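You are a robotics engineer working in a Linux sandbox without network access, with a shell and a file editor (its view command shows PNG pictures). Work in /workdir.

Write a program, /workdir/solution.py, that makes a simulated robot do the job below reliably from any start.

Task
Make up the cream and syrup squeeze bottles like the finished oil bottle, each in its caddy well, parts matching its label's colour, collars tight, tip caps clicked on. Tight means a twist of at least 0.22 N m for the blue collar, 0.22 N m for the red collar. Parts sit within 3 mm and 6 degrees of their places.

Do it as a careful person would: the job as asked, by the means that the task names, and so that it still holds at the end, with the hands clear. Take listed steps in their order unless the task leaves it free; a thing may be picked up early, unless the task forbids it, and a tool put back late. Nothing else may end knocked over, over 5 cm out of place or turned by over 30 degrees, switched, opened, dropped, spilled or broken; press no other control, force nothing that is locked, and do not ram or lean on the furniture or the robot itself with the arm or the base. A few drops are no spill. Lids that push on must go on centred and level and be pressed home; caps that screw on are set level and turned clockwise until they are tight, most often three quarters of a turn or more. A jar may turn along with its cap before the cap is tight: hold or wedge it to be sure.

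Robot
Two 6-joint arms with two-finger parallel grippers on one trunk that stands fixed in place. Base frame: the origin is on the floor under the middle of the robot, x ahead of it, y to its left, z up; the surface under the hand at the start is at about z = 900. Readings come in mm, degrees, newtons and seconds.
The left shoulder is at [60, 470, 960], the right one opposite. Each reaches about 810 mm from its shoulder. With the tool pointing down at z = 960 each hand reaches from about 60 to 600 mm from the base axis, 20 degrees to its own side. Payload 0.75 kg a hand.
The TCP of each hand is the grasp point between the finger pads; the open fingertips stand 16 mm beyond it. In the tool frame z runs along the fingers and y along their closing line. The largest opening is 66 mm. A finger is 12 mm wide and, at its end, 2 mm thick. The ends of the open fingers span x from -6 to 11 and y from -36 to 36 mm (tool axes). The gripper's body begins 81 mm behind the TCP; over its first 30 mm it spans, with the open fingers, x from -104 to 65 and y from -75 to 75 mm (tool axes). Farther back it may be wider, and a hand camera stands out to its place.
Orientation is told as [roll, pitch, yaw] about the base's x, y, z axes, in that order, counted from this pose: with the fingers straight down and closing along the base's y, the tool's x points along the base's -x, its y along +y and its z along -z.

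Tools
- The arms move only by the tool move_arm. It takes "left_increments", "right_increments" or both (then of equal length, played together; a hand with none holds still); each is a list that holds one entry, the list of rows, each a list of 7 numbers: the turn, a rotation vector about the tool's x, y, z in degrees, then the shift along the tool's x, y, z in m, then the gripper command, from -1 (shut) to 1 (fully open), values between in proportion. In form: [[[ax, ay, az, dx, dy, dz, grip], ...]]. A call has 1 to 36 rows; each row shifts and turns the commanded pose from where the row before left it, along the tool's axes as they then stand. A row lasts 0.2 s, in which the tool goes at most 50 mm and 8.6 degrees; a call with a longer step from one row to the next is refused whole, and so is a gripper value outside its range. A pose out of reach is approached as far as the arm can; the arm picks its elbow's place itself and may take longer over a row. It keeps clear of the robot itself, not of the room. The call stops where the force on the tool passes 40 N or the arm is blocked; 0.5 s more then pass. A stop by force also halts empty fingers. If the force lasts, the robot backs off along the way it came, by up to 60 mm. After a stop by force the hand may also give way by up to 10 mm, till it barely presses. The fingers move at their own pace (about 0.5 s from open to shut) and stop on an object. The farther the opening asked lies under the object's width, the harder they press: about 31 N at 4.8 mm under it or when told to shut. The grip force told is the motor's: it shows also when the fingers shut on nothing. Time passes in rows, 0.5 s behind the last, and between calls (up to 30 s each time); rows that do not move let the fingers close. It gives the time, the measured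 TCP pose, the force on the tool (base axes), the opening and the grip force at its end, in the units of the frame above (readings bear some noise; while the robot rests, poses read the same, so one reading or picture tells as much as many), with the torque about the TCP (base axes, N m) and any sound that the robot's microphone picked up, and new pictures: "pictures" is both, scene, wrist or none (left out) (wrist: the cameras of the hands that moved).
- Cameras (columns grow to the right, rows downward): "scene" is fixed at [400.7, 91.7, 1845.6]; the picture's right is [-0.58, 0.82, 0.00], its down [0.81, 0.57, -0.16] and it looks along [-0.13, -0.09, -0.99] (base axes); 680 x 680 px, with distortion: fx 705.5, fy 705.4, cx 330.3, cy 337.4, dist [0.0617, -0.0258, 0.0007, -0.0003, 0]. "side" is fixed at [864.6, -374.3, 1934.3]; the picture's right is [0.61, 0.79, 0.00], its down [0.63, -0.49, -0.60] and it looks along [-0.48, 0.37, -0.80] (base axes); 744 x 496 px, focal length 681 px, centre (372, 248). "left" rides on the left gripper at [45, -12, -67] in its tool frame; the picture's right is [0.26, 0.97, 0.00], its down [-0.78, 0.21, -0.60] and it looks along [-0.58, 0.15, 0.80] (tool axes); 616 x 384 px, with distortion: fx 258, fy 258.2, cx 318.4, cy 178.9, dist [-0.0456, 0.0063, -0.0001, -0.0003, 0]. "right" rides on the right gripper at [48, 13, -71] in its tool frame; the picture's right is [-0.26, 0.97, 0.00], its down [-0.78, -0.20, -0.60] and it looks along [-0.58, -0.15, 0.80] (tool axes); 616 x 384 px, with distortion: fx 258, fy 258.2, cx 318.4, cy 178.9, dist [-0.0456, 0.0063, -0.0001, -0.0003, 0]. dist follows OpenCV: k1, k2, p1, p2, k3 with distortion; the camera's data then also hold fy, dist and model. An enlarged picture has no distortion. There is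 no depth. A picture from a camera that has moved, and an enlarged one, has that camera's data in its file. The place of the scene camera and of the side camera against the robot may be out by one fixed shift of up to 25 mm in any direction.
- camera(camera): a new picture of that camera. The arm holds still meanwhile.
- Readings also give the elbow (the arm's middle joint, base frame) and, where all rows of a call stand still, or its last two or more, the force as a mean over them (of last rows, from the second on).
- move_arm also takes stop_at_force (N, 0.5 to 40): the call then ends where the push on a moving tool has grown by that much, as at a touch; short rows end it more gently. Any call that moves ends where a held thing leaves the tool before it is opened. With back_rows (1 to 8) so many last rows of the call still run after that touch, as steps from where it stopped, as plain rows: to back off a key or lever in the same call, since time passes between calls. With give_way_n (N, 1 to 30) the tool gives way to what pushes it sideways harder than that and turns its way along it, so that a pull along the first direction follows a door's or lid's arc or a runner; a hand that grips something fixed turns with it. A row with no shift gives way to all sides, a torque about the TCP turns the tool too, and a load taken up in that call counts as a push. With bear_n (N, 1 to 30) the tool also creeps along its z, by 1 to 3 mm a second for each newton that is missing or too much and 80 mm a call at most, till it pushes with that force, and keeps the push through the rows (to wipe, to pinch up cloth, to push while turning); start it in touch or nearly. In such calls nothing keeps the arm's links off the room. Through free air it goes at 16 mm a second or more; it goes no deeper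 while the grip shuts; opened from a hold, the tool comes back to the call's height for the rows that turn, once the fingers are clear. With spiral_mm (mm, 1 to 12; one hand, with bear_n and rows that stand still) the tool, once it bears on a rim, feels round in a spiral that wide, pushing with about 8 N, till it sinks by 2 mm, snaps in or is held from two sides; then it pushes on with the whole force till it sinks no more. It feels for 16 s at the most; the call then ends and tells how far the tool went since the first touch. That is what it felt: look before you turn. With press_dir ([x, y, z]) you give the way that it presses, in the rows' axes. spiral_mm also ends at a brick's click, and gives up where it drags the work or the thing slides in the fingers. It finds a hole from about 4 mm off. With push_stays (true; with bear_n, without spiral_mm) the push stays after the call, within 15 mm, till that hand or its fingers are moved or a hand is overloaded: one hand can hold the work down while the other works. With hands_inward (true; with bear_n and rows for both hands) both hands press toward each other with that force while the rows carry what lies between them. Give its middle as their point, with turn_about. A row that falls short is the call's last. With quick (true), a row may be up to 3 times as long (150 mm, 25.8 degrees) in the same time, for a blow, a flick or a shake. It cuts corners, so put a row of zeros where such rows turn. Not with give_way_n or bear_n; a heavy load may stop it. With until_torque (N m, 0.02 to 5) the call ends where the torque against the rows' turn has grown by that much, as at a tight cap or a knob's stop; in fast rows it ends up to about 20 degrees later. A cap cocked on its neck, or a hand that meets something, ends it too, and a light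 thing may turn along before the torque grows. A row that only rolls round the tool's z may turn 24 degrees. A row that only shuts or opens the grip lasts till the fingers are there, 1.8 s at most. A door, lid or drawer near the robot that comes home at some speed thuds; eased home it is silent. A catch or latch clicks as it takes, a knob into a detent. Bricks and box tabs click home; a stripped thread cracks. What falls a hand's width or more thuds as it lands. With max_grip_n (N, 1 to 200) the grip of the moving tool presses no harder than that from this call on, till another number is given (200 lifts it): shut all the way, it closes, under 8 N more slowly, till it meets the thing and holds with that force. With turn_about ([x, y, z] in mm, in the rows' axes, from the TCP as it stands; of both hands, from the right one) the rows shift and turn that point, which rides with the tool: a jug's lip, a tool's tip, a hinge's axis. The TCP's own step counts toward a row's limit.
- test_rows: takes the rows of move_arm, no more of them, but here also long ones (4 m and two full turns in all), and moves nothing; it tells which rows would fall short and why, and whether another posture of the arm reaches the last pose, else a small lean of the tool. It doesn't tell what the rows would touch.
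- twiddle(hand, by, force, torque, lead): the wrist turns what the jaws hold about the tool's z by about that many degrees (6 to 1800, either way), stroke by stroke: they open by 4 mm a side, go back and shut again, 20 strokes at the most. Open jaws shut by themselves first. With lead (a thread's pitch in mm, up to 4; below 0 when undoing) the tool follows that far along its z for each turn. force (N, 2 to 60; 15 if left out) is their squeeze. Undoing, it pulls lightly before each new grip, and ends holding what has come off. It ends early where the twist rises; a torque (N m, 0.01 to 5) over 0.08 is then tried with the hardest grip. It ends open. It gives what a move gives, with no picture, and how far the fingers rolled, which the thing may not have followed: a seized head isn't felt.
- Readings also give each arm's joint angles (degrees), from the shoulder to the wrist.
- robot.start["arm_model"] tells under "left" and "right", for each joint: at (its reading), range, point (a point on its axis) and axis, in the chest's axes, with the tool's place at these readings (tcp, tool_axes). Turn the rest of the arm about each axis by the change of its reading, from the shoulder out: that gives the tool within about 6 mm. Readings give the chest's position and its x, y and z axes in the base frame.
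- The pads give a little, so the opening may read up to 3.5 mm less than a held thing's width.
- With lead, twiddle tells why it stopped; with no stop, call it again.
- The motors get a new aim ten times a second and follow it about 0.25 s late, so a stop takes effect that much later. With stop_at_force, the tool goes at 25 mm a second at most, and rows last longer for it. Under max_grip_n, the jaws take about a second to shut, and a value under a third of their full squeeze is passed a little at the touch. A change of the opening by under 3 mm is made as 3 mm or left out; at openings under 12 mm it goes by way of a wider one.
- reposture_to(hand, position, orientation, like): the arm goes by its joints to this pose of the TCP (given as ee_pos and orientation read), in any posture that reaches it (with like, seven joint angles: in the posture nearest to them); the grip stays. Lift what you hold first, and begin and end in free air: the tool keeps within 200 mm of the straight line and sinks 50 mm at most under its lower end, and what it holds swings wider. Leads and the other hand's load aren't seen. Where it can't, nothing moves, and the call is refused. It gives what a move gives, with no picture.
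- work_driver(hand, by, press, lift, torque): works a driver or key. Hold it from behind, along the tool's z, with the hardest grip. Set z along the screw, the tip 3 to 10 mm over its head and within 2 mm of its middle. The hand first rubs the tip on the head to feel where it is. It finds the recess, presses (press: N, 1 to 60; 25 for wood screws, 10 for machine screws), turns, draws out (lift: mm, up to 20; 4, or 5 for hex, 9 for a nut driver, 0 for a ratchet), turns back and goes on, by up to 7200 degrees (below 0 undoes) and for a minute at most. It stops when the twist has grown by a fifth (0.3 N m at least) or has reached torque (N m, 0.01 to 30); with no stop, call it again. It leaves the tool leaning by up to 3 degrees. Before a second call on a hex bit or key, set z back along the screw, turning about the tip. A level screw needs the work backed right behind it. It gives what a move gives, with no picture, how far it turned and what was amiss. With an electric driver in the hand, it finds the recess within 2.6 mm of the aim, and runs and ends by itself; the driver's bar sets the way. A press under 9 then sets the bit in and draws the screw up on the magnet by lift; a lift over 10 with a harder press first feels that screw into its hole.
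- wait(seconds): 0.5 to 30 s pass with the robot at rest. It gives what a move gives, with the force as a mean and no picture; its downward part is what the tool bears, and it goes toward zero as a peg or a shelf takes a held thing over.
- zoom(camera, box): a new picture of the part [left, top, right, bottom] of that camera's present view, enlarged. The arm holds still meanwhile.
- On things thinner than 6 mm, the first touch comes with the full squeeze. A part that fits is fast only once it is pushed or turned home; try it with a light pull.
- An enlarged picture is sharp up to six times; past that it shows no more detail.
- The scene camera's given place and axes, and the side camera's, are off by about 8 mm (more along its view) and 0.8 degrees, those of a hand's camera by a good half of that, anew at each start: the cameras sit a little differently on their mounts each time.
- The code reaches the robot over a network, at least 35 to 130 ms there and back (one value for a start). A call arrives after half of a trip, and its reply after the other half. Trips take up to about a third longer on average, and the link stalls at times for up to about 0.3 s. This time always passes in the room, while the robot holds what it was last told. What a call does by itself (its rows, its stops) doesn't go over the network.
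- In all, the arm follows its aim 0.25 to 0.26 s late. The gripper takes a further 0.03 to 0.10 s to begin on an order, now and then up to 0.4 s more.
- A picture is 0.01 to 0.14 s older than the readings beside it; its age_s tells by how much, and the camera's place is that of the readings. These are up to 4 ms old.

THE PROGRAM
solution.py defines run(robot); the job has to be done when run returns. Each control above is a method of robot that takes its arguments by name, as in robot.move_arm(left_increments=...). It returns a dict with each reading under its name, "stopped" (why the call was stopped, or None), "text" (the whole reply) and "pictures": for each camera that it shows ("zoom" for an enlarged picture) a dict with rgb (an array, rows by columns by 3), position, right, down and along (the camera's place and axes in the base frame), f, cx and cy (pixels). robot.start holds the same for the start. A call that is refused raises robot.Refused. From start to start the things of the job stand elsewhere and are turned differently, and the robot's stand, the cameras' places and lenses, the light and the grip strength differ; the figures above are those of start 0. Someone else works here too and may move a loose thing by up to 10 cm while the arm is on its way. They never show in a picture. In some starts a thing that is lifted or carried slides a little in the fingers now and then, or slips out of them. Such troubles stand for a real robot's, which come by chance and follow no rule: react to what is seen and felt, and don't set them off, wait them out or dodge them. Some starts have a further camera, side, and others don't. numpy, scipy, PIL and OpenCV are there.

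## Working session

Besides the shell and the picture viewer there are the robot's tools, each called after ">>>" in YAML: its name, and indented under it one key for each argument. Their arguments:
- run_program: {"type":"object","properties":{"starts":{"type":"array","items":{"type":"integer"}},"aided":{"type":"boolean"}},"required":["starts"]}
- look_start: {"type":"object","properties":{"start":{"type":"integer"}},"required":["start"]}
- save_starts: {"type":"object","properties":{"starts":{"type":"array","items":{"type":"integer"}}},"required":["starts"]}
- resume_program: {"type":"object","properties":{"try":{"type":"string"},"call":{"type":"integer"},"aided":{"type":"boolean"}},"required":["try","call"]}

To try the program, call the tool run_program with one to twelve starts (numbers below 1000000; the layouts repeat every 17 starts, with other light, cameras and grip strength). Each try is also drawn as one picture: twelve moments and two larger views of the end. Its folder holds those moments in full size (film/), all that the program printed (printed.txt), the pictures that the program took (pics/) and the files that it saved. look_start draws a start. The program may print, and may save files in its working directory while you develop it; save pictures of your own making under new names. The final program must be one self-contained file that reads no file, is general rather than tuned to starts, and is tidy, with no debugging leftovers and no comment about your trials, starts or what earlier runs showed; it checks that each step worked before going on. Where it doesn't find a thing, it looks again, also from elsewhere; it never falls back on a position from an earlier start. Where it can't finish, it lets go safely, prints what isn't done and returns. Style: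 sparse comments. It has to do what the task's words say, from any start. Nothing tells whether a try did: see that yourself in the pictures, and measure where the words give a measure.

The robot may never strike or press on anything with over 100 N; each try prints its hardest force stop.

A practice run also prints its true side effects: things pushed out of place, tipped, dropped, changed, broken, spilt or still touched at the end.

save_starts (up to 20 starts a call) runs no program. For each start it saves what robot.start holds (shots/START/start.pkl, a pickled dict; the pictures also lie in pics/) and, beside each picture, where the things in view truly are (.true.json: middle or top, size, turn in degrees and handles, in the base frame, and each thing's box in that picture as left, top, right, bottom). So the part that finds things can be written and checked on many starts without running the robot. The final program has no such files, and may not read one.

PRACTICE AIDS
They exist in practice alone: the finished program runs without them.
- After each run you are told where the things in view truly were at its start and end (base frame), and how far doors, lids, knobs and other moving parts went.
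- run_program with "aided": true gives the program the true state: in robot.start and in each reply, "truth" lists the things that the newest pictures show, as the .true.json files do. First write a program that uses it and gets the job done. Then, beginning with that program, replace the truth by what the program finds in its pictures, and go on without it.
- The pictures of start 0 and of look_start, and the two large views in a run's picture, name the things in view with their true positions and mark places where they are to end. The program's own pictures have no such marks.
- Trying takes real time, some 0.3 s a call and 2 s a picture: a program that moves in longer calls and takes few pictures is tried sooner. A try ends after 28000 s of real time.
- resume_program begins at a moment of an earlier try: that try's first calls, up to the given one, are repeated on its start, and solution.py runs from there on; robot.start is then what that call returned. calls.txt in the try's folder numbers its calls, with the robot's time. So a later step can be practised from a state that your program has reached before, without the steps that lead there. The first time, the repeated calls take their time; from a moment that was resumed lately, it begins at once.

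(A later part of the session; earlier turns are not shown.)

```bash
cd /workdir && cat parts/a_geometry.py parts/b_model.py
```

```text
"""Makes up the cream and syrup squeeze bottles in their caddy wells.

Units are mm, degrees and newtons; poses are 4 x 4 matrices. One Kalman filter holds the errors of
the arms and cameras and the places of the things, and is corrected by their outlines in pictures.
"""
import itertools
import re
from types import SimpleNamespace

import cv2
import numpy as np
from scipy.signal import fftconvolve
from scipy.spatial.transform import Rotation

inv, norm = np.linalg.inv, np.linalg.norm
RANDOM = np.random.default_rng(0)

TABLE = 900.0
SIGN = {'left': -1, 'right': 1}
PLAIN, RED, BLUE, GREEN, DARK = range(5)


def kind_of(name):
    return name.split()[-1]


def colour_of(name):
    return {'red': RED, 'blue': BLUE, 'green': GREEN}.get(name.split()[0], PLAIN)


# ---------------------------------------------------------------- geometry

def shift(x=0.0, y=0.0, z=0.0):
    pose = np.eye(4)
    pose[:3, 3] = x, y, z
    return pose


def turn(axis, angle):
    i, j = {'x': (1, 2), 'y': (2, 0), 'z': (0, 1)}[axis]
    pose = np.eye(4)
    pose[i, i] = pose[j, j] = np.cos(np.radians(angle))
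    pose[j, i] = np.sin(np.radians(angle))
    pose[i, j] = -pose[j, i]
    return pose


def swung(yaw, pitch):
    """Rotation matrices for a turn about z followed by one about the new y, in radians."""
    cy, sy, cp, sp = np.cos(yaw), np.sin(yaw), np.cos(pitch), np.sin(pitch)
    return np.stack([cy * cp, -sy, cy * sp, sy * cp, cy, sy * sp, -sp, 0 * sp, cp], -1).reshape(np.shape(yaw) + (3, 3))


def carry(pose, points):
    return points @ pose[:3, :3].T + pose[:3, 3]


def wrap(angle, period=360.0):
    return (angle + period / 2) % period - period / 2


def bearing(vector):
    return np.degrees(np.arctan2(vector[1], vector[0]))


def lean(pose):
    return np.degrees(np.arccos(np.clip(pose[2, 2], -1, 1)))


def turn_between(a, b):
    return Rotation.from_matrix(a[:3, :3].T @ b[:3, :3]).as_rotvec(degrees=True)


def on_table(x, y, yaw=0.0):
    return shift(x, y, TABLE) @ turn('z', yaw)


def ring(z, half_x, half_y=None, corner=None, x=0.0, y=0.0):
    """A rounded rectangle at height z; a circle if only half_x is given."""
    half_y, corner = half_y or half_x, corner or half_x
    angles = np.radians(np.add.outer(np.arange(4) * 90, np.linspace(0, 90, 11)).ravel())
    quadrants = np.repeat([[1, 1], [-1, 1], [-1, -1], [1, -1]], 11, axis=0)
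    flat = quadrants * [half_x - corner, half_y - corner] + corner * np.c_[np.cos(angles), np.sin(angles)]
    return np.c_[flat + [x, y], np.full(len(flat), z)]


class Shape:
    """A stack of rings. Painted sections bear the thing's colour; marks are rims of holes in its top."""

    def __init__(self, levels, painted=None, creases=(), marks=()):
        self.rings = np.array([ring(*level) for level in levels])
        self.marks = [ring(*mark) for mark in marks]
        self.creases = list(creases)
        low, high = self.rings[:-1], self.rings[1:]
        normals = np.cross(np.roll(high, -1, 1) - low, high - np.roll(low, -1, 1))
        for j in range(1, normals.shape[1] + 1):
            j %= normals.shape[1]
            flat = norm(normals[:, j], axis=1) < 1e-6
            normals[flat, j] = normals[flat, j - 1]
        self.normals = normals / norm(normals, axis=2, keepdims=True)
        self.offsets = (self.normals * low).sum(2)
        self.solid = solid = np.flatnonzero(high[:, 0, 2] > low[:, 0, 2])
        ends = np.tile([[0, 0, -1.0], [0, 0, 1.0]], (len(solid), 1, 1))
        self.planes = np.concatenate([self.normals[solid], ends], axis=1)
        self.limits = np.c_[self.offsets[solid], -low[solid, 0, 2], high[solid, 0, 2]]
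        self.painted = np.array([painted is None or k in painted for k in solid])
        points = self.rings.reshape(-1, 3)
        self.middle = (points.min(0) + points.max(0)) / 2
        self.radius = norm(points - self.middle, axis=1).max()
        self.height = points[:, 2].max()

    def edges(self, eye):
        """End points of the silhouette, crease and mark segments as seen from eye."""
        count = self.rings.shape[1]
        faces = np.vstack([np.full(count, eye[2] < self.rings[0, 0, 2]), self.normals @ eye > self.offsets,
                           np.full(count, eye[2] > self.height)])
        level = faces[1:] != faces[:-1]
        for k in self.creases:
            level[k] |= faces[k] | faces[k + 1]
        upright = faces[1:-1] != np.roll(faces[1:-1], 1, 1)
        marks = self.marks if eye[2] > self.height else []
        starts = [self.rings[level], self.rings[:-1][upright]] + marks
        ends = [np.roll(self.rings, -1, 1)[level], self.rings[1:][upright]] + [np.roll(m, -1, 0) for m in marks]
        return np.concatenate(starts), np.concatenate(ends)

    def cast(self, eye, rays, grow):
        """Distance along each unit ray to the shape (inf for a miss), and whether paint is hit."""
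        depth, paint = np.full(len(rays), np.inf), np.zeros(len(rays), bool)
        near = norm(np.cross(self.middle - eye, rays), axis=1) < self.radius + grow
        if near.any():
            slope = np.einsum('nj,kfj->nkf', rays[near], self.planes, optimize=True) + 1e-12
            reach = (self.limits + grow - self.planes @ eye) / slope
            enter = np.where(slope < 0, reach, -np.inf).max(2)
            leave = np.where(slope > 0, reach, np.inf).min(2)
            hits = np.where((enter < leave) & (leave > 0), enter, np.inf)
            depth[near], paint[near] = hits.min(1), self.painted[hits.argmin(1)]
        return depth, paint


def finger_shape(side, levels):
    return Shape([(z, (x1 - x0) / 2, (y1 - y0) / 2, 0.05, (x0 + x1) / 2, side * (y0 + y1) / 2)
                  for z, x0, x1, y0, y1 in levels])


WELL_X, CADDY_TOP = 48.0, 35.5
BODY = [(0, 20.9, 20.9, 8.0), (2.9, 23.57, 23.57, 9.5), (51.6, 23.57, 23.57, 9.5), (87.4, 23.57, 23.57, 9.5),
        (97.3, 23.3, 23.3, 9.5), (101.9, 21.8, 21.8, 12.9), (108.8, 15.2), (108.8, 14.3)]
SHAPES = {
    'caddy': Shape([(1.8, 91.9, 41.9, 6), (CADDY_TOP, 91.9, 41.9, 6)], painted=(), creases=[1],
                   marks=[(CADDY_TOP, 24.37, 24.37, 0.3, x) for x in (-WELL_X, WELL_X)]),
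    'bottle': Shape(BODY + [(123.9, 14.3)], painted=[2], creases=[2, 3], marks=[(123.9, 12.0)]),
    'nozzle': Shape([(0, 9.9), (8.6, 9.9), (8.6, 14.08), (10.8, 14.08), (10.8, 8), (25.1, 8), (36.7, 3.34),
                     (46.4, 3.33), (49.7, 2.2)], creases=[3]),
    'collar': Shape([(0, 19.24), (15, 19.24), (15.8, 17.8)], marks=[(15.8, 9.08)]),
    'cap': Shape([(0, 7.4), (15.5, 7.4), (17.8, 6)]),
    'oil': Shape(BODY + [(113.2, 14.3), (113.2, 19.24), (128.2, 19.24), (129, 17.8), (129, 8), (140, 8),
                         (151.8, 3.4), (151.8, 7.4), (167.3, 7.4), (169.6, 6)],
                 painted=[2, *range(8, 17)], creases=[2, 3]),
}
FINGER_TIP = [(-20, -14.48, 15.52, 3.49, 17.83), (16.1, -1.64, 8.22, -0.09, 1.99)]
FINGER_ROOT = [(-81, -30, 28, 8.5, 44), (-50, -26, 23.5, 6.2, 44), (-19, -14.5, 16, 3.2, 19)]


# ---------------------------------------------------------------- kinematics and state estimate

UPPER_ARM, ELBOW_OFFSET, FOREARM, HAND = 300.0, 59.55, 300.0, 200.0


def shoulder(side):
    return np.array([60.0, -470.0 * SIGN[side], 960.0])


def links(side, q):
    s = SIGN[side]
    return [turn('z', s * q[0]), turn('y', q[1]), shift(ELBOW_OFFSET, 0, UPPER_ARM) @ turn('y', q[2]),
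            shift(z=FOREARM) @ turn('z', s * q[3]), turn('y', q[4]), turn('z', s * q[5])]


def forward(side, q):
    return np.linalg.multi_dot([shift(*shoulder(side)), *links(side, q), shift(z=HAND)])


def inverse(side, poses):
    """Joint angles for one pose or an array of them, with the arm stretched toward those out of reach."""
    wrist = poses[..., :3, 3] - HAND * poses[..., :3, 2] - shoulder(side)
    span, upper = norm(wrist, axis=-1), np.hypot(UPPER_ARM, ELBOW_OFFSET)
    swing = np.arctan2(wrist[..., 1], wrist[..., 0])
    slope = np.arccos(wrist[..., 2] / span)
    a = np.arccos(np.clip((upper ** 2 + span ** 2 - FOREARM ** 2) / (2 * upper * span), -1, 1))
    b = np.arccos(np.clip((FOREARM ** 2 + span ** 2 - upper ** 2) / (2 * FOREARM * span), -1, 1))
    bend, s = np.arctan2(ELBOW_OFFSET, UPPER_ARM), SIGN[side]
    rest = np.swapaxes(swung(swing, slope + b), -1, -2) @ poses[..., :3, :3]
    return np.degrees(np.stack([
        s * swing, slope - a - bend, a + b + bend, s * np.arctan2(rest[..., 1, 2], rest[..., 0, 2]),
        np.arccos(np.clip(rest[..., 2, 2], -1, 1)), s * np.arctan2(rest[..., 2, 1], -rest[..., 2, 0])], -1))


def variance(spread):
    return np.diag(np.r_[np.radians(spread[:3]), spread[3:]] ** 2)


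class Model:
    """A tree of frames, each with a nominal pose in its parent and a small estimated error."""

    WOBBLE = (0.12, 0.12, 0.12, 0.4, 0.4, 0.4)

    def __init__(self):
        self.parent, self.nominal, self.slot, self.things, self.joints = {}, {}, {}, {}, {}
        self.x, self.P = np.zeros(0), np.zeros((0, 0))

    def put(self, name, parent, nominal, spread):
        """Places a frame anew; spread is the standard error of its three turns and three shifts."""
        if name not in self.slot:
            self.slot[name] = slice(len(self.x), len(self.x) + 6)
            self.x, self.P = np.pad(self.x, (0, 6)), np.pad(self.P, (0, 6))
        i = self.slot[name]
        self.parent[name], self.nominal[name] = parent, nominal
        self.x[i] = self.P[i] = self.P[:, i] = 0
        self.loosen(name, spread)

    def loosen(self, name, spread):
        i = self.slot[name]
        self.P[i, i] += variance(spread)

    def snapshot(self):
        return {key: value.copy() for key, value in vars(self).items()}

    def restore(self, snapshot):
        vars(self).update({key: value.copy() for key, value in snapshot.items()})

    def add_thing(self, name, parent, nominal, spread):
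        self.things[name] = SHAPES[kind_of(name)], colour_of(name)
        self.put(name, parent, nominal, spread)

    def add_arm(self, side, mount):
        self.put(side + ' base', None, shift(*shoulder(side)), (0.5, 0.5, 0.1, 7, 4, 3))
        parent = side + ' base'
        for k, (axis, error) in enumerate(zip((2, 1, 1, 2, 1, 2), (0.7, 0.6, 0.6, 3.2, 2.5, 2.8))):
            spread = np.array([0.05, 0.05, 0.05, 0.5, 0.5, 0.5])
            spread[axis] = error
            self.put(f'{side} {k}', parent, np.eye(4), spread)
            parent = f'{side} {k}'
        self.put(side + ' tool', parent, shift(z=HAND), self.WOBBLE)
        self.put(side, side + ' tool', mount, (0.5, 0.5, 0.5, 3.5, 3.5, 9))
        for sign in (-1, 1):
            for part, levels in (('finger', FINGER_TIP), ('knuckle', FINGER_ROOT)):
                name = f'{side} {part} {sign}'
                self.put(name, side + ' tool', np.eye(4), (0, 0, 0, 0.05, 0.15, 0.05))
                self.things[name] = finger_shape(sign, levels), DARK

    def set_arm(self, side, q, opening):
        """Poses an arm as read. What the joint errors leave unexplained fades as the arm moves on."""
        keep = np.exp(-norm(q - self.joints.get(side, q)) / 40)
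        i = self.slot[side + ' tool']
        self.x[i] *= keep
        self.P[i] *= keep
        self.P[:, i] *= keep
        self.P[i, i] += (1 - keep ** 2) * variance(self.WOBBLE)
        self.joints[side] = q
        for k, link in enumerate(links(side, q)):
            self.nominal[f'{side} {k}'] = link
        for sign, part in itertools.product((-1, 1), ('finger', 'knuckle')):
            self.nominal[f'{side} {part} {sign}'] = shift(y=sign * opening / 2)

    def error(self, name):
        x = self.x[self.slot[name]]
        pose = shift(*x[3:])
        pose[:3, :3] = cv2.Rodrigues(x[:3])[0]
        return pose

    def local(self, name):
        return self.nominal[name] @ self.error(name)

    def pose(self, name):
        return np.eye(4) if name is None else self.pose(self.parent[name]) @ self.local(name)

    def jacobian(self, name):
        """How the frame's twist about the origin depends on the state."""
        jacobian, pose = np.zeros((6, len(self.x))), self.pose(name)
        while name is not None:
            axes, before = pose[:3, :3], pose @ inv(self.error(name))
            jacobian[:, self.slot[name]] = np.block(
                [[axes, np.zeros((3, 3))], [np.cross(pose[:3, 3], axes.T).T, before[:3, :3]]])
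            pose, name = before @ inv(self.nominal[name]), self.parent[name]
        return jacobian

    def tool_at(self, side, q):
        pose = self.pose(side + ' base')
        for k, link in enumerate(links(side, q)):
            pose = pose @ link @ self.error(f'{side} {k}')
        return pose @ self.local(side + ' tool')

    def joints_for(self, side, pose):
        """The joint readings at which the tool truly has this pose."""
        q = ideal = inverse(side, pose)
        for _ in range(4):
            q = q + ideal - inverse(side, self.tool_at(side, q))
        return q
```

```bash
cd /workdir && cat parts/c_vision.py
```

```text
# ---------------------------------------------------------------- vision

GRID_STEP = 3.0
GRID = np.stack(np.meshgrid(np.arange(200, 700, GRID_STEP), np.arange(-630, 630, GRID_STEP)), -1)


def ramp(value, low, high):
    return np.clip((value - low) / (high - low), 0, 1)


def picture_pose(picture):
    pose = shift(*picture['position'])
    pose[:3, :3] = Rotation.from_matrix(np.c_[picture['right'], picture['down'], picture['along']]).as_matrix()
    return pose


class View:
    """An undistorted picture with its colour maps, balanced on the counter (white), which fills a wide view.

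    For a hand camera, arm holds the joint angles and the opening.
    """

    def __init__(self, camera, picture, arm=None, white=None):
        self.camera, self.picture, self.arm, self.f = camera, picture, arm, picture['f']
        self.centre = np.array([picture['cx'], picture['cy']]) - 0.5
        self.image = picture['rgb'].astype(np.float32)
        self.size = np.array(self.image.shape[1::-1])
        if 'dist' in picture:
            ideal = np.array([[self.f, 0, self.centre[0]], [0, self.f, self.centre[1]], [0, 0, 1]])
            real = ideal.copy()
            real[1, 1] = picture.get('fy', self.f)
            grid = cv2.initUndistortRectifyMap(real, np.array(picture['dist'], float), None, ideal,
                                               tuple(map(int, self.size)), cv2.CV_32FC1)
            self.image = cv2.remap(self.image, *grid, cv2.INTER_LINEAR, borderMode=cv2.BORDER_REPLICATE)
        log = np.log(cv2.GaussianBlur(self.image, (0, 0), 0.6) + 12)
        grey, bright, hue = log.mean(2), log.max(2), log[..., ::2] - log[..., 1:2]
        usable = bright < max(np.log(257), np.percentile(bright, 20))
        self.white = np.median(hue[usable & (grey >= np.median(grey[usable]))], 0) if white is None else white
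        warm, cold = np.moveaxis(hue - self.white, 2, 0)
        self.maps = np.stack([
            grey,
            ramp(warm, 0.2, 0.45) * ramp(cold / np.maximum(warm, 0.1), -0.55, -0.3),
            ramp(cold - warm, 0.22, 0.55) * ramp(cold, 0.1, 0.25),
            ramp(-warm, 0.1, 0.27) * ramp(-cold, 0.03, 0.25),
            ramp(np.percentile(bright, 85) - bright, 0.3, 1.0)]).astype(np.float32)

    def project(self, points):
        return points[..., :2] / points[..., 2:] * self.f + self.centre

    def rays(self, pixels):
        rays = np.c_[(pixels - self.centre) / self.f, np.ones(len(pixels))]
        return rays / norm(rays, axis=1, keepdims=True)

    def shows(self, pixels, margin=5):
        return ((pixels > margin) & (pixels < self.size - 1 - margin)).all(-1)

    def blurred(self, sigma):
        return np.stack([cv2.GaussianBlur(layer, (0, 0), sigma) for layer in self.maps])

    def values(self, maps, pixels, channel):
        u, v = np.moveaxis(np.clip(np.rint(pixels), 0, self.size - 1).astype(int), -1, 0)
        return maps[channel, v, u]

    def contrast(self, maps, pixels, across, channel):
        """How well edges show at pixels: their colour on the inner side only, or any step for plain ones."""
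        step = self.values(maps, pixels - across, channel) - self.values(maps, pixels + across, channel)
        return np.where(channel == PLAIN, np.minimum(abs(step) * 2, 0.5), step) * self.shows(pixels, 0)


def trace(bodies, rays, grow=0.0):
    """Depth and colour of the first body on each ray; bodies are (shape, colour, camera pose in the shape)."""
    depth, colours = np.full(len(rays), np.inf), np.zeros(len(rays), int)
    for shape, colour, camera in bodies:
        hit, paint = shape.cast(camera[:3, 3], rays @ camera[:3, :3].T, grow)
        nearer = hit < depth
        depth[nearer], colours[nearer] = hit[nearer], colour * paint[nearer]
    return depth, colours


def outline(view, body, others, count=110):
    """Points along a body's visible edges, with normals that point away from its colour."""
    shape, colour, camera = body
    starts, ends = (carry(inv(camera), points) for points in shape.edges(camera[:3, 3]))
    ahead = np.minimum(starts[:, 2], ends[:, 2]) > 15
    starts, ends = starts[ahead], ends[ahead]
    steps = view.project(ends) - view.project(starts)
    lengths = np.r_[0, np.cumsum(np.minimum(norm(steps, axis=1), 600))]
    gap = np.clip(lengths[-1] / count, 2, 14)
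    marks = np.arange(gap / 2, lengths[-1], gap)
    k = np.searchsorted(lengths, marks) - 1
    points = starts[k] + (ends - starts)[k] * ((marks - lengths[k]) / np.diff(lengths)[k])[:, None]
    pixels, normals = view.project(points), steps[k] @ [[0, 1], [-1, 0]] / norm(steps[k], axis=1, keepdims=True)
    rays, distance = view.rays(pixels), norm(points, axis=1)
    seen = view.shows(pixels)
    if seen.any():
        seen[seen] = trace([body], rays[seen], -0.15)[0] > distance[seen] - 0.3
        seen[seen] = trace(others, rays[seen], 0.25)[0] > distance[seen] - 1.5
    if seen.sum() < 6:
        return None
    points, pixels, normals = points[seen], pixels[seen], normals[seen]
    offset = normals * np.maximum(0.6, 0.4 * view.f / points[:, 2:])
    inner, outer = trace([body] + others, view.rays(np.r_[pixels - offset, pixels + offset]))[1].reshape(2, -1)
    normals[(outer == colour) & (inner != colour)] *= -1
    channel = np.where((inner == colour) != (outer == colour), colour, PLAIN)
    return SimpleNamespace(points=points, pixels=pixels, normals=normals, channel=channel,
                           share=seen.mean(), scale=view.f / points[:, 2].mean())


def pixel_motion(view, camera, points):
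    """How the pixels of points (camera frame) move with a twist of their body about the base's origin."""
    by_point = view.f / points[:, 2, None, None] * np.concatenate(
        [np.tile(np.eye(2), (len(points), 1, 1)), -points[:, :2, None] / points[:, 2, None, None]], axis=2)
    by_shift = by_point @ camera[:3, :3].T
    return np.concatenate([np.cross(carry(camera, points)[:, None], by_shift), by_shift], axis=2)


def pin(model, view, name, spread):
    """Ties a thing, to within spread, to the place in the view where the model now has it."""
    camera = model.pose(view.camera)
    point = carry(inv(camera) @ model.pose(name), model.things[name][0].middle)
    rows = pixel_motion(view, camera, point[None])[0] @ (model.jacobian(name) - model.jacobian(view.camera))
    cross = model.P @ rows.T
    model.P = model.P - cross @ inv(rows @ cross + np.eye(2) * (spread * view.f / point[2]) ** 2) @ cross.T


def find_edges(view, line, window):
    """Offset along each normal to the likeliest edge within the window, and whether there is one."""
    steps = np.arange(-window - 1.5, window + 1.51, 0.5)
    grid = line.pixels[:, None] + line.normals[:, None] * steps[:, None]
    along = line.normals @ [[0, 1], [-1, 0]]
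    profile = sum(cv2.remap(view.image, (grid + k * along[:, None]).astype(np.float32), None, cv2.INTER_LINEAR,
                            borderMode=cv2.BORDER_REPLICATE) for k in (-1.2, 0, 1.2)) / 3
    slope = norm(profile[:, 4:] - profile[:, :-4], axis=2)
    before, here, after, steps = slope[:, :-2], slope[:, 1:-1], slope[:, 2:], steps[3:-3]
    match = view.contrast(view.maps, grid[:, 3:-3], 2.5 * line.normals[:, None], line.channel[:, None])
    weight = np.where(line.channel[:, None] == PLAIN, (abs(steps) <= 4) * np.exp(-(steps / min(window, 4)) ** 2),
                      (0.2 + np.maximum(match, 0)) * np.exp(-(steps / window) ** 2))
    score = ((here >= after) & (here > before)) * np.minimum(here, 70) * weight
    best = np.arange(len(score)), score.argmax(1)
    bend = np.minimum((before - 2 * here + after)[best], -1e-6)
    return steps[best[1]] + np.clip(0.25 * (before - after)[best] / bend, -0.5, 0.5), score[best] > 6


class Fit:
    """Fits the outlines of some things to one view, from coarse to fine, and corrects the model by them."""

    def __init__(self, model, view, names):
        self.model, self.view, self.names = model, view, list(names)
        if view.arm:
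            model.set_arm(view.camera, *view.arm)
        self.prior, self.covariance, self.lines = model.x.copy(), model.P, {}

    def draw(self):
        model, view = self.model, self.view
        camera, motion = model.pose(view.camera), model.jacobian(view.camera)
        bodies = visible_bodies(model, view)
        self.lines = {}
        for name in self.names:
            line = name in bodies and outline(view, bodies[name], [b for n, b in bodies.items() if n != name])
            if line:
                line.motion = pixel_motion(view, camera, line.points) @ (model.jacobian(name) - motion)
                self.lines[name] = line
        return bool(self.lines)

    def stacked(self, field):
        return np.concatenate([getattr(line, field) for line in self.lines.values()])

    def solve(self, offsets, weights, tolerance):
        """One robust Gauss-Newton step that moves the outline points by offsets along their normals."""
        model = self.model
        rows = np.einsum('ni,nij->nj', self.stacked('normals'), self.stacked('motion'))
        wanted = offsets + rows @ (model.x - self.prior)
        misses = offsets
        for _ in range(4):
            weighted = rows.T * (weights / (1 + (misses / tolerance) ** 2) ** 2)
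            self.covariance = np.linalg.solve(np.eye(len(model.x)) + model.P @ (weighted @ rows), model.P)
            change = self.covariance @ (weighted @ wanted)
            misses = wanted - rows @ change
        model.x, self.surprise = self.prior + change, change @ weighted @ misses

    def modes(self):
        """The chief ways in which the outlines may be displaced, one standard error each, and how far they are."""
        motion = self.stacked('motion').reshape(-1, len(self.prior))
        values, vectors = np.linalg.eigh(self.model.P)
        errors = np.sqrt(np.maximum(values, 1e-12))
        left, sizes, right = np.linalg.svd(motion @ vectors * errors, full_matrices=False)
        return (left * sizes)[:, :7].T.reshape(7, -1, 2), right[:7] @ ((self.model.x - self.prior) @ vectors / errors)

    def search(self, limit):
        """Random search for the displacement under which the outlines show best; gives the range searched."""
        modes, gone = self.modes()
        sizes = np.sqrt((modes ** 2).sum(2).mean(1)) + 1e-9
        limit = min(limit, sizes[0])
        if limit < 1.2:
            return limit
        widths = np.minimum(limit / sizes, 1)
        pick = RANDOM.permutation(modes.shape[1])[:220]
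        pixels, normals, channel = (self.stacked(field)[pick] for field in ('pixels', 'normals', 'channel'))
        mean, covariance = np.zeros(len(modes)), 1.5 * np.diag(widths ** 2)
        for count, fineness in ((1500, 3), (400, 4), (400, 6), (400, 8)):
            blur = np.clip(norm(widths * sizes) / fineness, 0.8, 12)
            tries = RANDOM.multivariate_normal(mean, covariance, count)
            moved = pixels + np.tensordot(tries, modes[:, pick], 1)
            score = self.view.contrast(self.view.blurred(blur), moved, (0.7 + blur) * normals, channel).mean(1)
            best = tries[np.argsort(0.003 * ((gone + tries) ** 2).sum(1) - score)[:20]]
            mean, covariance = best.mean(0), 1.3 * np.cov(best.T) + 0.003 * np.diag(widths ** 2)
        offsets = (np.tensordot(best[:5].mean(0), modes, 1) * self.stacked('normals')).sum(1)
        self.solve(offsets, np.full(len(offsets), 100 / len(offsets) / blur ** 2), np.inf)
        return limit

    def refine(self, window):
        offsets, weights = [], []
        for line in self.lines.values():
            offset, found = find_edges(self.view, line, window)
            close = found & (abs(offset) < max(0.9, 0.35 * line.scale))
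            tinted = line.channel != PLAIN
            tint = self.view.contrast(self.view.maps, line.pixels, np.clip(line.scale, 1.5, 4) * line.normals,
                                      line.channel)
            line.quality = np.r_[close, (close & (tint > 0.12))[tinted]].mean()
            offsets.append(offset)
            weights.append(found * min(1, 25 / len(found)) / (0.35 ** 2 + (0.1 * line.scale) ** 2))
        self.solve(np.concatenate(offsets), np.concatenate(weights), max(1.0, window / 2))

    def run(self):
        """Returns, for each thing in view, the share of its outline that was found."""
        limit, windows = np.inf, [4, 2.5, 2]
        while limit > 3 and self.draw():
            limit = self.search(limit) / 3
            windows = [9, 6, 4, 4, 2.5, 2] if limit > 1.5 else windows
        for window in windows:
            if self.draw():
                self.refine(window)
        return {name: line.quality - max(self.surprise - 22, 0) / 35 for name, line in self.lines.items()}

    def filled(self):
        """The things whose outlines enclose their colour, which is all that shows before a like background."""
        names = set()
        for name, line in self.lines.items():
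            inner = self.view.values(self.view.maps, line.pixels - np.clip(2.5 * line.scale, 2.5, 8) * line.normals,
                                     line.channel)[line.channel != PLAIN]
            if len(inner) > 3 and (inner > 0.2).mean() > 0.8:
                names.add(name)
        return names

    def accept(self):
        self.model.P = (self.covariance + self.covariance.T) / 2

    def reject(self):
        self.model.x = self.prior


def visible_bodies(model, view):
    camera, bodies = model.pose(view.camera), {}
    for name, (shape, colour) in model.things.items():
        if colour != DARK or name.startswith(view.camera):
            pose = inv(model.pose(name)) @ camera
            middle = carry(inv(pose), shape.middle)
            if (abs(middle[:2]) < (middle[2] + 2 * shape.radius) * (abs(view.centre - view.size / 2) + view.size / 2)
                    / view.f + shape.radius).all():
                bodies[name] = shape, colour, pose
    return bodies


def coloured_silhouette(shape, corners, eye, size):
    """Draws a shape from its rings' pixels: 1 where it is coloured, 2 where a bottle's filling may be."""
    mask = np.zeros(size[::-1], np.uint8)
    first = shape.painted.argmax()
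    for k in np.argsort(-norm(shape.rings[shape.solid].mean(1) - eye, axis=1)):
        hull = cv2.convexHull(np.rint(16 * corners[shape.solid[k]:shape.solid[k] + 2]).astype(np.int32).reshape(-1, 2))
        cv2.fillConvexPoly(mask, hull, 2 if k < first else int(shape.painted[k]), shift=4)
    return mask


def match_silhouette(view, layer, camera, shape, pose):
    """Slides a thing's silhouette over the colour map near this pose; gives the best score and pose."""
    points = carry(inv(camera) @ pose, shape.rings)
    if points[..., 2].min() < 15:
        return 0, pose
    pixels = view.project(points)
    low, span = pixels.min((0, 1)), np.ptp(pixels, axis=(0, 1))
    zoom, rim, reach = 40 / span.max(), 4, 16
    size = np.ceil(span * zoom).astype(int) + 2 * rim + 1
    mask = coloured_silhouette(shape, (pixels - low) * zoom + rim, carry(inv(pose), camera[:3, 3]), size)
    inside = mask == 1
    around = (cv2.dilate(np.uint8(inside), np.ones((2 * rim + 1,) * 2)) > 0) & (mask == 0)
    if inside.sum() < 30:
        return 0, pose
    window = cv2.warpAffine(layer, np.c_[zoom * np.eye(2), rim + reach - zoom * low], tuple(size + 2 * reach))
    scores = cv2.matchTemplate(window, np.float32(inside / inside.sum() - around / around.sum()), cv2.TM_CCORR)
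    _, score, _, corner = cv2.minMaxLoc(scores)
    middle = carry(pose, shape.middle)
    pixel = view.project(carry(inv(camera), middle)) + (np.array(corner) - reach) / zoom
    ray = camera[:3, :3] @ view.rays(pixel[None])[0]
    return score, shift(*camera[:3, 3] + ray * (middle[2] - camera[2, 3]) / min(ray[2], -0.05) - middle) @ pose


def unexplained(model, view, colour, ignored=()):
    """The map of a colour, without the places where known things show."""
    free = np.ones(view.size[::-1], np.uint8)
    for name, (shape, _, camera) in visible_bodies(model, view).items():
        if name not in ignored:
            points = carry(inv(camera), shape.rings)
            points[..., 2] = np.maximum(points[..., 2], 5)
            pixels = np.rint(view.project(points)).astype(np.int32)
            for k in shape.solid:
                cv2.fillConvexPoly(free, cv2.convexHull(pixels[k:k + 2].reshape(-1, 2)), 0)
    return view.maps[colour] * cv2.erode(free, np.ones((3, 3)))


def from_above(view, layer, camera, height):
    """A map redrawn on GRID at a height over the counter."""
    points = carry(inv(camera), np.dstack([GRID, np.full(GRID.shape[:2], TABLE + height)]))
    points[..., 2] = np.maximum(points[..., 2], 1)
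    return cv2.remap(layer, view.project(points).astype(np.float32), None, cv2.INTER_LINEAR)


def peaks(response, least, count):
    tops = np.argwhere((response == cv2.dilate(response, np.ones((7, 7)))) & (response > least))
    return [tuple(top) for top in tops[np.argsort(-response[tuple(tops.T)])[:count]]]


def part_candidates(view, layer, camera, shape, rests):
    """Scores and poses of a coloured thing on the counter, best first; rests are the ways it may lie."""
    plan = from_above(view, layer, camera, carry(rests[0], shape.middle)[2])
    sigma = shape.rings[..., 1].max() / 4
    found = []
    for top in peaks(cv2.GaussianBlur(plan, (0, 0), sigma) - 0.8 * cv2.GaussianBlur(plan, (0, 0), 2 * sigma), 0.06, 10):
        tries = [on_table(*GRID[top] - carry(rest, shape.middle)[:2]) @ rest for rest in rests]
        _, pose = max((match_silhouette(view, layer, camera, shape, pose) for pose in tries), key=lambda m: m[0])
        score, pose = match_silhouette(view, layer, camera, shape, pose)
        if score > 0.5 and all(norm(pose[:3, 3] - other[:3, 3]) > 8 for _, other in found):
            found.append((score, pose))
    return sorted(found, key=lambda m: -m[0])


def caddy_candidates(view, camera):
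    """Scores and poses at which the picture's edges run along the rims of the caddy's top."""
    plan = from_above(view, cv2.GaussianBlur(view.maps[PLAIN], (0, 0), 0.8), camera, CADDY_TOP)
    slope = cv2.Sobel(plan, -1, 1, 0) + 1j * cv2.Sobel(plan, -1, 0, 1)
    field = slope ** 2 / (abs(slope) ** 2 + 0.15)
    rims = np.array([SHAPES['caddy'].rings[-1], *SHAPES['caddy'].marks]) @ [1, 1j, 0]
    sides = (np.roll(rims, -1, 1) - rims).ravel()
    points = rims.ravel() + np.linspace(0, 1, 100)[:, None] * sides
    weights = np.conj(1j * sides) ** 2 / np.maximum(abs(sides), 1e-6) / abs(sides).sum() / len(points)
    yaws, scores = np.arange(0, 180, 4), []
    for spin in np.exp(1j * np.radians(yaws)):
        cells, kernel = np.rint(points * spin / GRID_STEP) + 35 + 35j, np.zeros((71, 71), complex)
        np.add.at(kernel, (cells.imag.astype(int), cells.real.astype(int)), weights / spin ** 2)
        scores.append(fftconvolve(field, kernel, 'same').real)
    best = np.max(scores, 0)
    return [(best[top], on_table(*GRID[top], yaws[np.argmax(scores, 0)[top]])) for top in peaks(best, 0.2, 3)]


def bare_spots(view, camera, front):
    """Well separated spots on bare counter beyond x = front, those nearest to the middle of the work first."""
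    bare = from_above(view, 1 - view.maps[1:].max(0), camera, 0) > 0.6
    room = cv2.distanceTransform(np.pad(np.uint8(bare), 1), cv2.DIST_L2, 3)[1:-1, 1:-1] * GRID_STEP
    merit, spots = np.minimum(room, 70) - norm((GRID - [370, 0]) * [0.3, 0.1], axis=2), []
    merit[(room < 35) | (GRID[..., 0] < front)] = -np.inf
    while merit.max() > -np.inf and len(spots) < 20:
        spots.append(GRID.reshape(-1, 2)[merit.argmax()])
        merit[norm(GRID - spots[-1], axis=2) < 50] = -np.inf
    return spots
```

```bash
cd /workdir && cat parts/d_eyes.py parts/e_motion.py
```

```text
COLOURS = ('blue', 'red')
THINGS = ['caddy', 'green oil'] + [f'{c} {kind}' for kind in ('collar', 'nozzle', 'bottle', 'cap') for c in COLOURS]
UPRIGHT = {'bottle': [turn('z', yaw) for yaw in range(0, 90, 15)], 'oil': [turn('z', yaw) for yaw in range(0, 90, 15)]}
GOOD = 0.6


class Eyes:
    """Finds the things in pictures and keeps the model true to them."""

    def __init__(self, robot, model, arms):
        self.robot, self.model, self.arms = robot, model, arms
        self.sought, self.labels, self.blue_end = set(THINGS), {}, 0
        self.fixed = [camera for camera in ('scene', 'side') if camera in robot.start['pictures']]
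        for camera in self.fixed:
            model.put(camera, None, picture_pose(robot.start['pictures'][camera]), (0.8, 0.8, 0.8, 14, 14, 14))

    def held(self):
        return [arm.held for arm in self.arms.values()]

    def make_view(self, camera, picture, white=None):
        arm = self.arms.get(camera)
        joints = arm and (inverse(camera, picture_pose(picture) @ inv(arm.mount)), arm.opening)
        return View(camera, picture, joints, white)

    def wide(self, camera):
        return self.make_view(camera, self.robot.camera(camera=camera)['pictures'][camera])

    def close_up(self, view, points):
        """An enlargement of the part of a wide view in which the points lie."""
        pixels = view.project(carry(inv(self.model.pose(view.camera)), points))
        size = view.size * np.clip(1.25 * (np.ptp(pixels, axis=0) / view.size).max() + 0.07, 0.2, 1)
        middle = np.clip((pixels.min(0) + pixels.max(0)) / 2, size / 2, view.size - size / 2)
        box = np.r_[middle - size / 2, middle + size / 2].astype(int).tolist()
        picture = self.robot.zoom(camera=view.camera, box=box)['pictures']['zoom']
        return self.make_view(view.camera, picture, view.white)

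    def register(self, view, names):
        """Corrects the model by the things that show as expected. Gives these, and how exposed the others are."""
        failed = {}
        while True:
            fit = Fit(self.model, view, [name for name in names if name not in failed])
            quality = fit.run()
            worst = min(quality.values(), default=1)
            if worst >= GOOD:
                fit.accept()
                return set(quality), failed
            fit.reject()
            failed.update({name: fit.lines[name].share for name in quality if quality[name] < min(worst + 0.15, GOOD)})

    def find_fingers(self, side, pictures):
        """Fits the fingers in the brightest of the pictures, pixel by pixel, where nothing dark lies behind them."""
        view = self.make_view(side, dict(pictures[-1], rgb=np.max([picture['rgb'] for picture in pictures], 0)))
        return len(self.register(view, [f'{side} finger {sign}' for sign in (-1, 1)])[0]) == 2

    def bearers(self, name):
        parent = self.model.parent[name]
        return {parent} | self.bearers(parent) if parent in THINGS else set()

    def look(self, camera, *watched):
        """Corrects the model by a new picture and looks for what is missing; gives the things seen.

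        The arms may hide things from the fixed cameras, so only a hand's camera makes a place doubtful.
        A part that shows vouches for those that bear it.
        """
        view = self.view = self.wide(camera)
        seen, failed = self.register(view, [name for name in THINGS if name not in self.sought])
        seen = seen.union(*map(self.bearers, seen))
        doubted = Fit(self.model, view, [name for name, share in failed.items() if view.arm and name not in seen and (
            share > 0.2 if name in watched else share > 0.5 and self.model.parent[name] is None)])
        doubted.draw()
        filled = doubted.filled()
        self.sought.update(name for name in doubted.names if name in watched or name not in filled)
        seen |= self.search(view) | filled
        self.sought -= filled
        if not self.blue_end and 'caddy' in seen:
            self.read_labels(view)
        return seen

    def search_from_afar(self):
        for camera in self.fixed:
            if self.sought.difference(self.held()):
                self.look(camera)

    def confirm(self, view, name, pose):
        """Checks in an enlargement whether a thing has about this pose; if so, the model takes it."""
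        model, square = self.model, kind_of(name) in UPRIGHT
        saved, best = model.snapshot(), None
        close = self.close_up(view, carry(pose, SHAPES[kind_of(name)].rings.reshape(-1, 3)))
        for yaw in (0, 30, 60) if square else (0, 0):
            if best and best[0] > 0.85:
                break
            turning = 8 if square else 2.5 * (name == 'caddy')
            model.add_thing(name, None, pose @ turn('z', yaw), (0, 0, turning, 150, 150, 0))
            pin(model, view, name, 4 if turning else 2)
            fit = Fit(model, close, [name])
            quality = fit.run().get(name, 0)
            if quality > (best[0] if best else GOOD) and fit.lines[name].share > 0.5:
                fit.accept()
                best = quality, model.snapshot()
            model.restore(saved)
        if best:
            model.restore(best[1])
            model.loosen(name, (0, 0, 3 * square, 0.7, 0.7, 0))
            self.sought.discard(name)
        return bool(best)

    def retrace(self, view, name):
        """Checks whether a thing shows close to where it was; if so, the model takes its new pose."""
        model, saved = self.model, self.model.snapshot()
        spin = 6 * (kind_of(name) in ('bottle', 'oil', 'caddy'))
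        model.loosen(name, (0, 0, spin, 6, 6, 0) if model.parent[name] is None else (8, 8, spin, 4, 4, 4))
        fit = Fit(model, view, [name])
        if fit.run().get(name, 0) > GOOD and fit.lines[name].share > 0.2:
            fit.accept()
            self.sought.discard(name)
        else:
            model.restore(saved)
        return name not in self.sought

    def search(self, view):
        """Looks for the things whose places are not known; gives those found."""
        model, wanted = self.model, [name for name in THINGS if name in self.sought]
        for name in wanted:
            camera, kind = model.pose(view.camera), kind_of(name)
            if view.arm and name in model.things and self.retrace(view, name) or name in self.held():
                continue
            if kind == 'caddy':
                found = caddy_candidates(view, camera)[:2]
            else:
                loose = [other for other in self.sought if model.parent.get(other) is None]
                layer = unexplained(model, view, colour_of(name), loose)
                found = part_candidates(view, layer, camera, SHAPES[kind], UPRIGHT.get(kind, [np.eye(4)]))[:3]
            for _, pose in found:
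                if name in model.things and (model.pose(name)[:3, 0] @ pose[:3, 0]) < 0:
                    pose = pose @ turn('z', 180)
                if self.confirm(view, name, pose):
                    break
        return set(wanted) - self.sought

    def read_labels(self, view):
        """Notes the colours on the caddy's long faces, in front of each well, where this view shows them best."""
        bodies = visible_bodies(self.model, view)
        bodies.pop('caddy', None)
        camera, caddy = self.model.pose(view.camera), self.model.pose('caddy')
        for face, end in itertools.product((-1, 1), repeat=2):
            points = carry(caddy, label_points(face, end))
            sight = camera[:3, 3] - points.mean(0)
            sharpness = face * sight @ caddy[:3, 1] / norm(sight) ** 2 * view.f
            local = carry(inv(camera), points)
            pixels = view.project(local)
            free = view.shows(pixels) & (trace(bodies.values(), view.rays(pixels), 4)[0] > norm(local, axis=1))
            if free.mean() > 0.5 and sharpness > 1.2 * self.labels.get((face, end), (0.06, 0))[0]:
                close = view if sharpness > 0.25 else self.close_up(view, points)
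                blue, red = (close.values(close.maps, close.project(local[free]), colour) for colour in (BLUE, RED))
                self.labels[face, end] = sharpness, np.mean(blue - red)

    def vote(self):
        """How plainly the labels want the blue bottle toward the caddy's +x end; below 0 for the other end."""
        return sum(end * blueness for (_, end), (_, blueness) in self.labels.items())


def label_points(face, end):
    return np.array([(end * x, 42.0 * face, z) for x in range(28, 70, 4) for z in range(11, 26, 2)])


# ---------------------------------------------------------------- free space

# A place is (x, y, z, heading, tilt): the fingers close level and lean from straight down toward the heading.

def hand_pose(places):
    places = np.asarray(places, float)
    pose = np.zeros(places.shape[:-1] + (4, 4))
    pose[..., :3, :3] = swung(np.radians(places[..., 3]), np.radians(180 - places[..., 4]))
    pose[..., :3, 3], pose[..., 3, 3] = places[..., :3], 1
    return pose


def raised(place, up=0.0, back=0.0):
    """One place or many, moved upward and backward along the fingers."""
    return np.concatenate([place[..., :3] + [0, 0, up] - back * hand_pose(place)[..., :3, 2], place[..., 3:]], -1)


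def between(places, step=20.0, angle=5.0):
    path = [np.array(places[:1])]
    for a, b in zip(places, places[1:]):
        count = int(np.ceil(max(norm(b[:3] - a[:3]) / step, norm(b[3:] - a[3:]) / angle, 1)))
        path.append(np.linspace(a, b, count + 1)[1:])
    return np.concatenate(path)


def paced(side, path):
    """The path with more places where the shoulder would have to turn fast."""
    rows = np.r_[0, np.cumsum(np.maximum(abs(np.diff(inverse(side, hand_pose(path))[:, 1])) / 1.8, 1))]
    return np.array([np.interp(np.linspace(0, rows[-1], int(np.ceil(rows[-1])) + 1), rows, v) for v in path.T]).T


def hand_balls(side, opening):
    """The hand as balls (x, y, z, radius) in the tool frame."""
    balls = [(x, s * (opening / 2 + y), z, 0)
             for z, xs, ys in ((16, (-3, 9), (0, 3)), (4, (-7, 12), (1, 8)), (-8, (-11, 14), (2, 14)),
                               (-20, (-15, 0, 16), (3, 20)), (-35, (-21, 0, 22), (4, 33)),
                               (-50, (-27, 0, 28), (4, 37)), (-66, (-27, 0, 28), (4, 37)))
             for x in xs for y in ys for s in (-1, 1)]
    balls += [(x, y, -93, 15) for x in (-14, 14) for y in np.linspace(-62, 62, 7)]
    balls += [(54, 14 * SIGN[side], -80, 18), (42, 7 * SIGN[side], -97, 15), (-48, 0, -117, 24), (-80, 0, -117, 32)]
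    return np.array(balls + [(0, 0, z, 36) for z in (-130, -165, -200)], float)


# Upright prisms (half length, half width, corner radius, height) that enclose each kind of thing.
PRISMS = {'caddy': [(92, 42, 6, 36)], 'bottle': [(23.6, 23.6, 9.5, 106), (15, 15, 15, 124)],
          'nozzle': [(14, 14, 14, 11), (8, 8, 8, 32), (4, 4, 4, 50)], 'collar': [(19.3, 19.3, 19.3, 16)],
          'cap': [(7.4, 7.4, 7.4, 18)], 'oil': [(23.6, 23.6, 9.5, 106), (19.3, 19.3, 19.3, 130), (8, 8, 8, 170)]}
# Whatever stands on the counter unseen is taken to fit into this prism.
CLUTTER = (550, 0, 0, 300, 700, 1, 1055)


def prisms(kind, pose):
    """Rows of x, y, yaw, half length, half width, corner radius and top."""
    if lean(pose) > 20:
        shape = SHAPES[kind]
        x, y, z = carry(pose, shape.middle)
        return [(x, y, 0, shape.radius, shape.radius, shape.radius, z + shape.radius)]
    return [(*pose[:2, 3], bearing(pose[:3, 0]), a, b, r, pose[2, 3] + top) for a, b, r, top in PRISMS[kind]]


def distances(points, obstacles):
    """Distance from each point to the nearest prism."""
    x, y, yaw, a, b, r, top = np.reshape(obstacles, (-1, 7)).T
    c, s = np.cos(np.radians(yaw)), np.sin(np.radians(yaw))
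    dx, dy = points[..., :1] - x, points[..., 1:2] - y
    u, v = abs(c * dx + s * dy) - a + r, abs(c * dy - s * dx) - b + r
    beside = np.hypot(np.maximum(u, 0), np.maximum(v, 0)) + np.minimum(np.maximum(u, v), 0) - r
    above = points[..., 2:3] - top
    gap = np.hypot(np.maximum(beside, 0), np.maximum(above, 0)) + np.minimum(np.maximum(beside, above), 0)
    return gap.min(-1, initial=99.0)


def ease(side, places):
    """How many degrees the arm keeps, at each place, from its limits and from its straight elbow and wrist."""
    q = inverse(side, hand_pose(places))
    return np.minimum(q - [-120, -75, 40, -125, 14, -165], [120, 66, 160, 125, 117, 165] - q).min(-1)


def clearance(side, places, balls, obstacles):
    """How many mm the balls and the forearm keep from the obstacles, and the hand's body from the counter."""
    poses = hand_pose(places)
    points = np.einsum('nij,kj->nki', poses[:, :3, :3], balls[:, :3]) + poses[:, None, :3, 3]
    q = np.radians(inverse(side, poses))
    slope, swing = q[:, 1] + q[:, 2], SIGN[side] * q[:, 0]
    forearm = np.c_[np.sin(slope) * np.cos(swing), np.sin(slope) * np.sin(swing), np.cos(slope)]
    wrist = poses[:, :3, 3] - HAND * poses[:, :3, 2]
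    arm = wrist[:, None] - forearm[:, None] * np.arange(40, 201, 40)[:, None]
    gaps = np.minimum(distances(points, obstacles), points[..., 2] - TABLE + 15 * (balls[:, 3] == 0)) - balls[:, 3]
    return np.minimum(gaps.min(1), distances(arm, obstacles).min(1) - 32)


def route(side, start, goal, balls, obstacles):
    """The shortest roomy path of places from start to goal, or None."""
    def cost(corners):
        path = between(corners, 15)
        if ease(side, path).min() < min(0, ends_ease):
            return np.inf
        poses = hand_pose(path)
        floor = (poses[:, 2, :3] @ balls[:, :3].T - balls[:, 3]).min(1) + path[:, 2] - TABLE
        room = np.minimum(clearance(side, path, balls, obstacles), floor)
        away = np.minimum(norm(path[:, :3] - start[:3], axis=1), norm(path[:, :3] - goal[:3], axis=1))
        if (room < np.minimum(min(room[0], room[-1], 5) - 2 + away / 6, 10)).any():
            return np.inf
        return len(path) + (np.maximum(28 - room, 0) ** 2).sum() / 60

    ends_ease = ease(side, np.array([start, goal])).min() - 0.5
    choices = [[start, goal]]
    for height in np.arange(min(start[2], goal[2]) + 20, 1220, 25):
        choices.append([start, raised(start, max(height - start[2], 0)), raised(goal, max(height - goal[2], 0)), goal])
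    costs = [cost(corners) for corners in choices]
    for attempt in range(600):
        if attempt >= 40 and min(costs) < np.inf:
            break
        lifts = [raised(end, RANDOM.uniform(0, max(1170 - end[2], 20))) for end in (start, goal)]
        middle = lifts[0] + (lifts[1] - lifts[0]) * RANDOM.uniform(0.2, 0.8)
        middle[:2] += (shoulder(side)[:2] - middle[:2]) * RANDOM.uniform(-0.1, 0.4) + RANDOM.normal(0, 30, 2)
        middle[2:4] += RANDOM.uniform(0, 100), RANDOM.normal(0, 10)
        choices.append([start, lifts[0], middle, lifts[1], goal])
        costs.append(cost(choices[-1]))
    return choices[np.argmin(costs)] if min(costs) < np.inf else None


def vantage(side, mount, point, facing, obstacles):
    """The merit and place, of many random free ones, from which a hand's camera best shows a surface at a point."""
    places = RANDOM.uniform((150, -550, 1080, -180, -45), (620, 550, 1250, 180, 60), (60000, 5))
    cameras = hand_pose(places) @ mount
    sight = cameras[:, :3, 3] - point
    x, y, z = np.einsum('nji,nj->in', cameras[:, :3, :3], -sight)
    merit = sight @ facing / norm(sight, axis=1) ** 2 * (abs(x) < 0.9 * z) * (abs(y) < 0.55 * z)
    for k in np.argsort(-merit * (ease(side, places) > 8))[:100]:
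        line = point + sight[k] * np.linspace(0.25, 1, 20)[:, None]
        room = clearance(side, places[k:k + 1], hand_balls(side, 66), obstacles + [CLUTTER])
        if merit[k] > 0 and ease(side, places[k]) > 8 and room > 20 and distances(line, obstacles).min() > 3:
            return merit[k], places[k]
    return 0, None


# ---------------------------------------------------------------- arm

class Trouble(Exception):
    """A step did not go as meant."""


def friction(q, way):
    """How many degrees each joint's command must lead it while it turns this way (1 or -1 for each)."""
    slopes = np.sin(np.radians([q[1], q[1] + q[2], q[1] + q[2] + q[4]]))
    reach = (ELBOW_OFFSET + slopes @ [UPPER_ARM, FOREARM, HAND] - 450) / 100
    sag = [0.05, -1 - 0.32 * reach, -0.1, -0.1, 0.1 - 0.7 * slopes[2], 0.05]
    return sag + way * np.array([0.08, 0.92 + 0.15 * reach, 0.18, 0.06, 0.13, 0.08])


class Arm:
    """Steers one arm to true poses, allowing for its calibration and for the friction in its joints."""

    FLEX = (0.15, 0.15, 0.15, 0.8, 0.8, 0.8)

    def __init__(self, robot, model, side):
        self.robot, self.model, self.side, self.snapped = robot, model, side, False
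        self.read(robot.start)
        self.way, self.bias, self.trim, self.in_step = np.ones(6), np.zeros((2, 6)), np.zeros(6), True
        self.command, self.grip = forward(side, self.q + [0, -0.8, 0, 0, 0, 0]), 1.0
        self.place = np.r_[self.reading[:3, 3], robot.start[side + '_orientation'][2], 0]
        self.mount = inv(self.reading) @ picture_pose(robot.start['pictures'][side])
        self.held, self.hold, self.pivot = None, None, np.zeros(3)
        model.add_arm(side, self.mount)
        model.set_arm(side, self.q, self.opening)

    def read(self, reply):
        self.opening = reply[self.side + '_grip_width']
        self.force, self.torque = (np.array(reply[self.side + key]) for key in ('_ft_force', '_wrist_torque'))
        self.snapped |= bool(re.search('heard.*(snap|click)', reply.get('text', '')))
        self.reading = shift(*reply[self.side + '_ee_pos'])
        self.reading[:3, :3] = Rotation.from_euler(
            'xyz', reply[self.side + '_orientation'], degrees=True).as_matrix() @ np.diag([-1.0, 1, -1])
        self.q = inverse(self.side, self.reading)

    def pose(self):
        return self.model.tool_at(self.side, self.q)

    def lead(self, q):
        return friction(q, self.way) + np.where(self.way > 0, self.bias[1], self.bias[0]) + self.trim

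    def send(self, poses, **options):
        rows = []
        for pose in poses:
            turning, moving = turn_between(self.command, pose), pose[:3, 3] - self.command[:3, 3]
            count = int(max(norm(turning) / 8, norm(moving) / 45)) + 1
            for _ in range(count):
                rows.append([*turning / count, *self.command[:3, :3].T @ moving / count / 1000, self.grip])
                self.command = shift(*moving / count) @ self.command
                self.command[:3, :3] = self.command[:3, :3] @ Rotation.from_rotvec(
                    turning / count, degrees=True).as_matrix()
        for k in range(0, len(rows), 36):
            reply = self.robot.move_arm(**{self.side + '_increments': [np.array(rows[k:k + 36]).tolist()]}, **options)
            self.read(reply)
            self.model.set_arm(self.side, self.q, self.opening)
            if reply['stopped']:
                self.halt(reply['stopped'])
        if norm(self.command[:3, 3] - self.reading[:3, 3]) > 70:
            self.halt('the arm fell short')

    def halt(self, reason):
        """After a stop the robot's command is known only to lie near the reading."""
        pose = self.pose()
        heading = bearing(pose[:3, 1]) - 90
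        self.place = np.r_[pose[:3, 3], self.place[3] + wrap(heading - self.place[3]), 180 - lean(pose)]
        self.command, self.in_step = forward(self.side, self.q + friction(self.q, 0)), False
        raise Trouble(reason)

    def joints_near(self, place, last):
        """Joints for a place. The shoulder has much play, so the tool tilts a little before that turns back."""
        pose = hand_pose(place)
        q = self.model.joints_for(self.side, pose)
        if (q[1] - last[1]) * self.way[1] < 0:
            tilted = pose @ shift(*self.pivot) @ turn('y', 1) @ shift(*-self.pivot)
            slack = inverse(self.side, tilted) - inverse(self.side, pose)
            if abs(last[1] - q[1]) < 0.8 * abs(slack[1]):
                q += slack * (last[1] - q[1]) / slack[1]
        return q

    def follow(self, places, touching=False, learn=True, brisk=False):
        """Goes through the places, one row each, and learns from the miss.

        While touching, the height is left to the touch, and what is learnt holds only as long as that lasts.
        On brisk moves the shoulder, which lags, is told a row early when it has to lift.
        """
        q, aims = self.q, []
        if touching or self.trim.any():
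            self.model.loosen(self.side + ' tool', self.FLEX)
        self.trim *= touching
        for place in places:
            last, q = q, self.joints_near(place, q)
            self.way = np.where(abs(q - last) > 0.03, np.sign(q - last), self.way)
            aims.append(q + self.lead(q))
        if brisk:
            for aim, following in zip(aims, aims[1:]):
                aim[1] = min(aim[1], following[1])
        self.place = np.array(places[-1], float)
        self.send([forward(self.side, aim) for aim in aims + aims[-1:] * (1 + (len(aims) > 4))])
        if not self.in_step:
            self.command, self.in_step = forward(self.side, self.q + self.lead(self.q)), len(aims) > 2
        elif touching:
            q = inverse(self.side, shift(z=-self.miss()[2]) @ forward(self.side, q))
            self.trim += np.clip(0.7 * (q - self.q), -1, 1)
        elif learn:
            own = np.array([self.way < 0, self.way > 0])
            self.bias += np.clip(0.7 * (q - self.q), -1, 1) * np.where(own, 1, [1, 0.5, 1, 1, 1, 1])

    def miss(self):
        """From where the pivot is to where it should be."""
        return carry(hand_pose(self.place), self.pivot) - carry(self.pose(), self.pivot)

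    def move(self, place, step=10.0, touching=False):
        self.follow(between([self.place, place], step)[1:], touching)

    def settle(self, place):
        for tolerance in np.arange(1.3, 4, 0.4):
            self.move(place)
            if norm(self.miss() * [1, 1, 0.5]) < tolerance:
                return
        raise Trouble('the hand does not come to its place')

    def bear_down(self, angle):
        """Presses on what the tool touches by leading the shoulder by so many degrees; the other joints hold."""
        q = self.model.joints_for(self.side, hand_pose(self.place))
        self.way[[1, 2, 4]] = 1
        self.trim += np.clip(0.7 * (q - self.q), -1, 1)
        self.trim[1] = angle
        self.send([forward(self.side, q + self.lead(q))] * 2)

    def set_grip(self, opening, force=200):
        last, self.grip = self.grip, float(np.clip(opening / 33 - 1, -1, 1))
        if self.grip != last or abs(self.opening - opening) > 3:
            self.send([self.command], max_grip_n=force)
```

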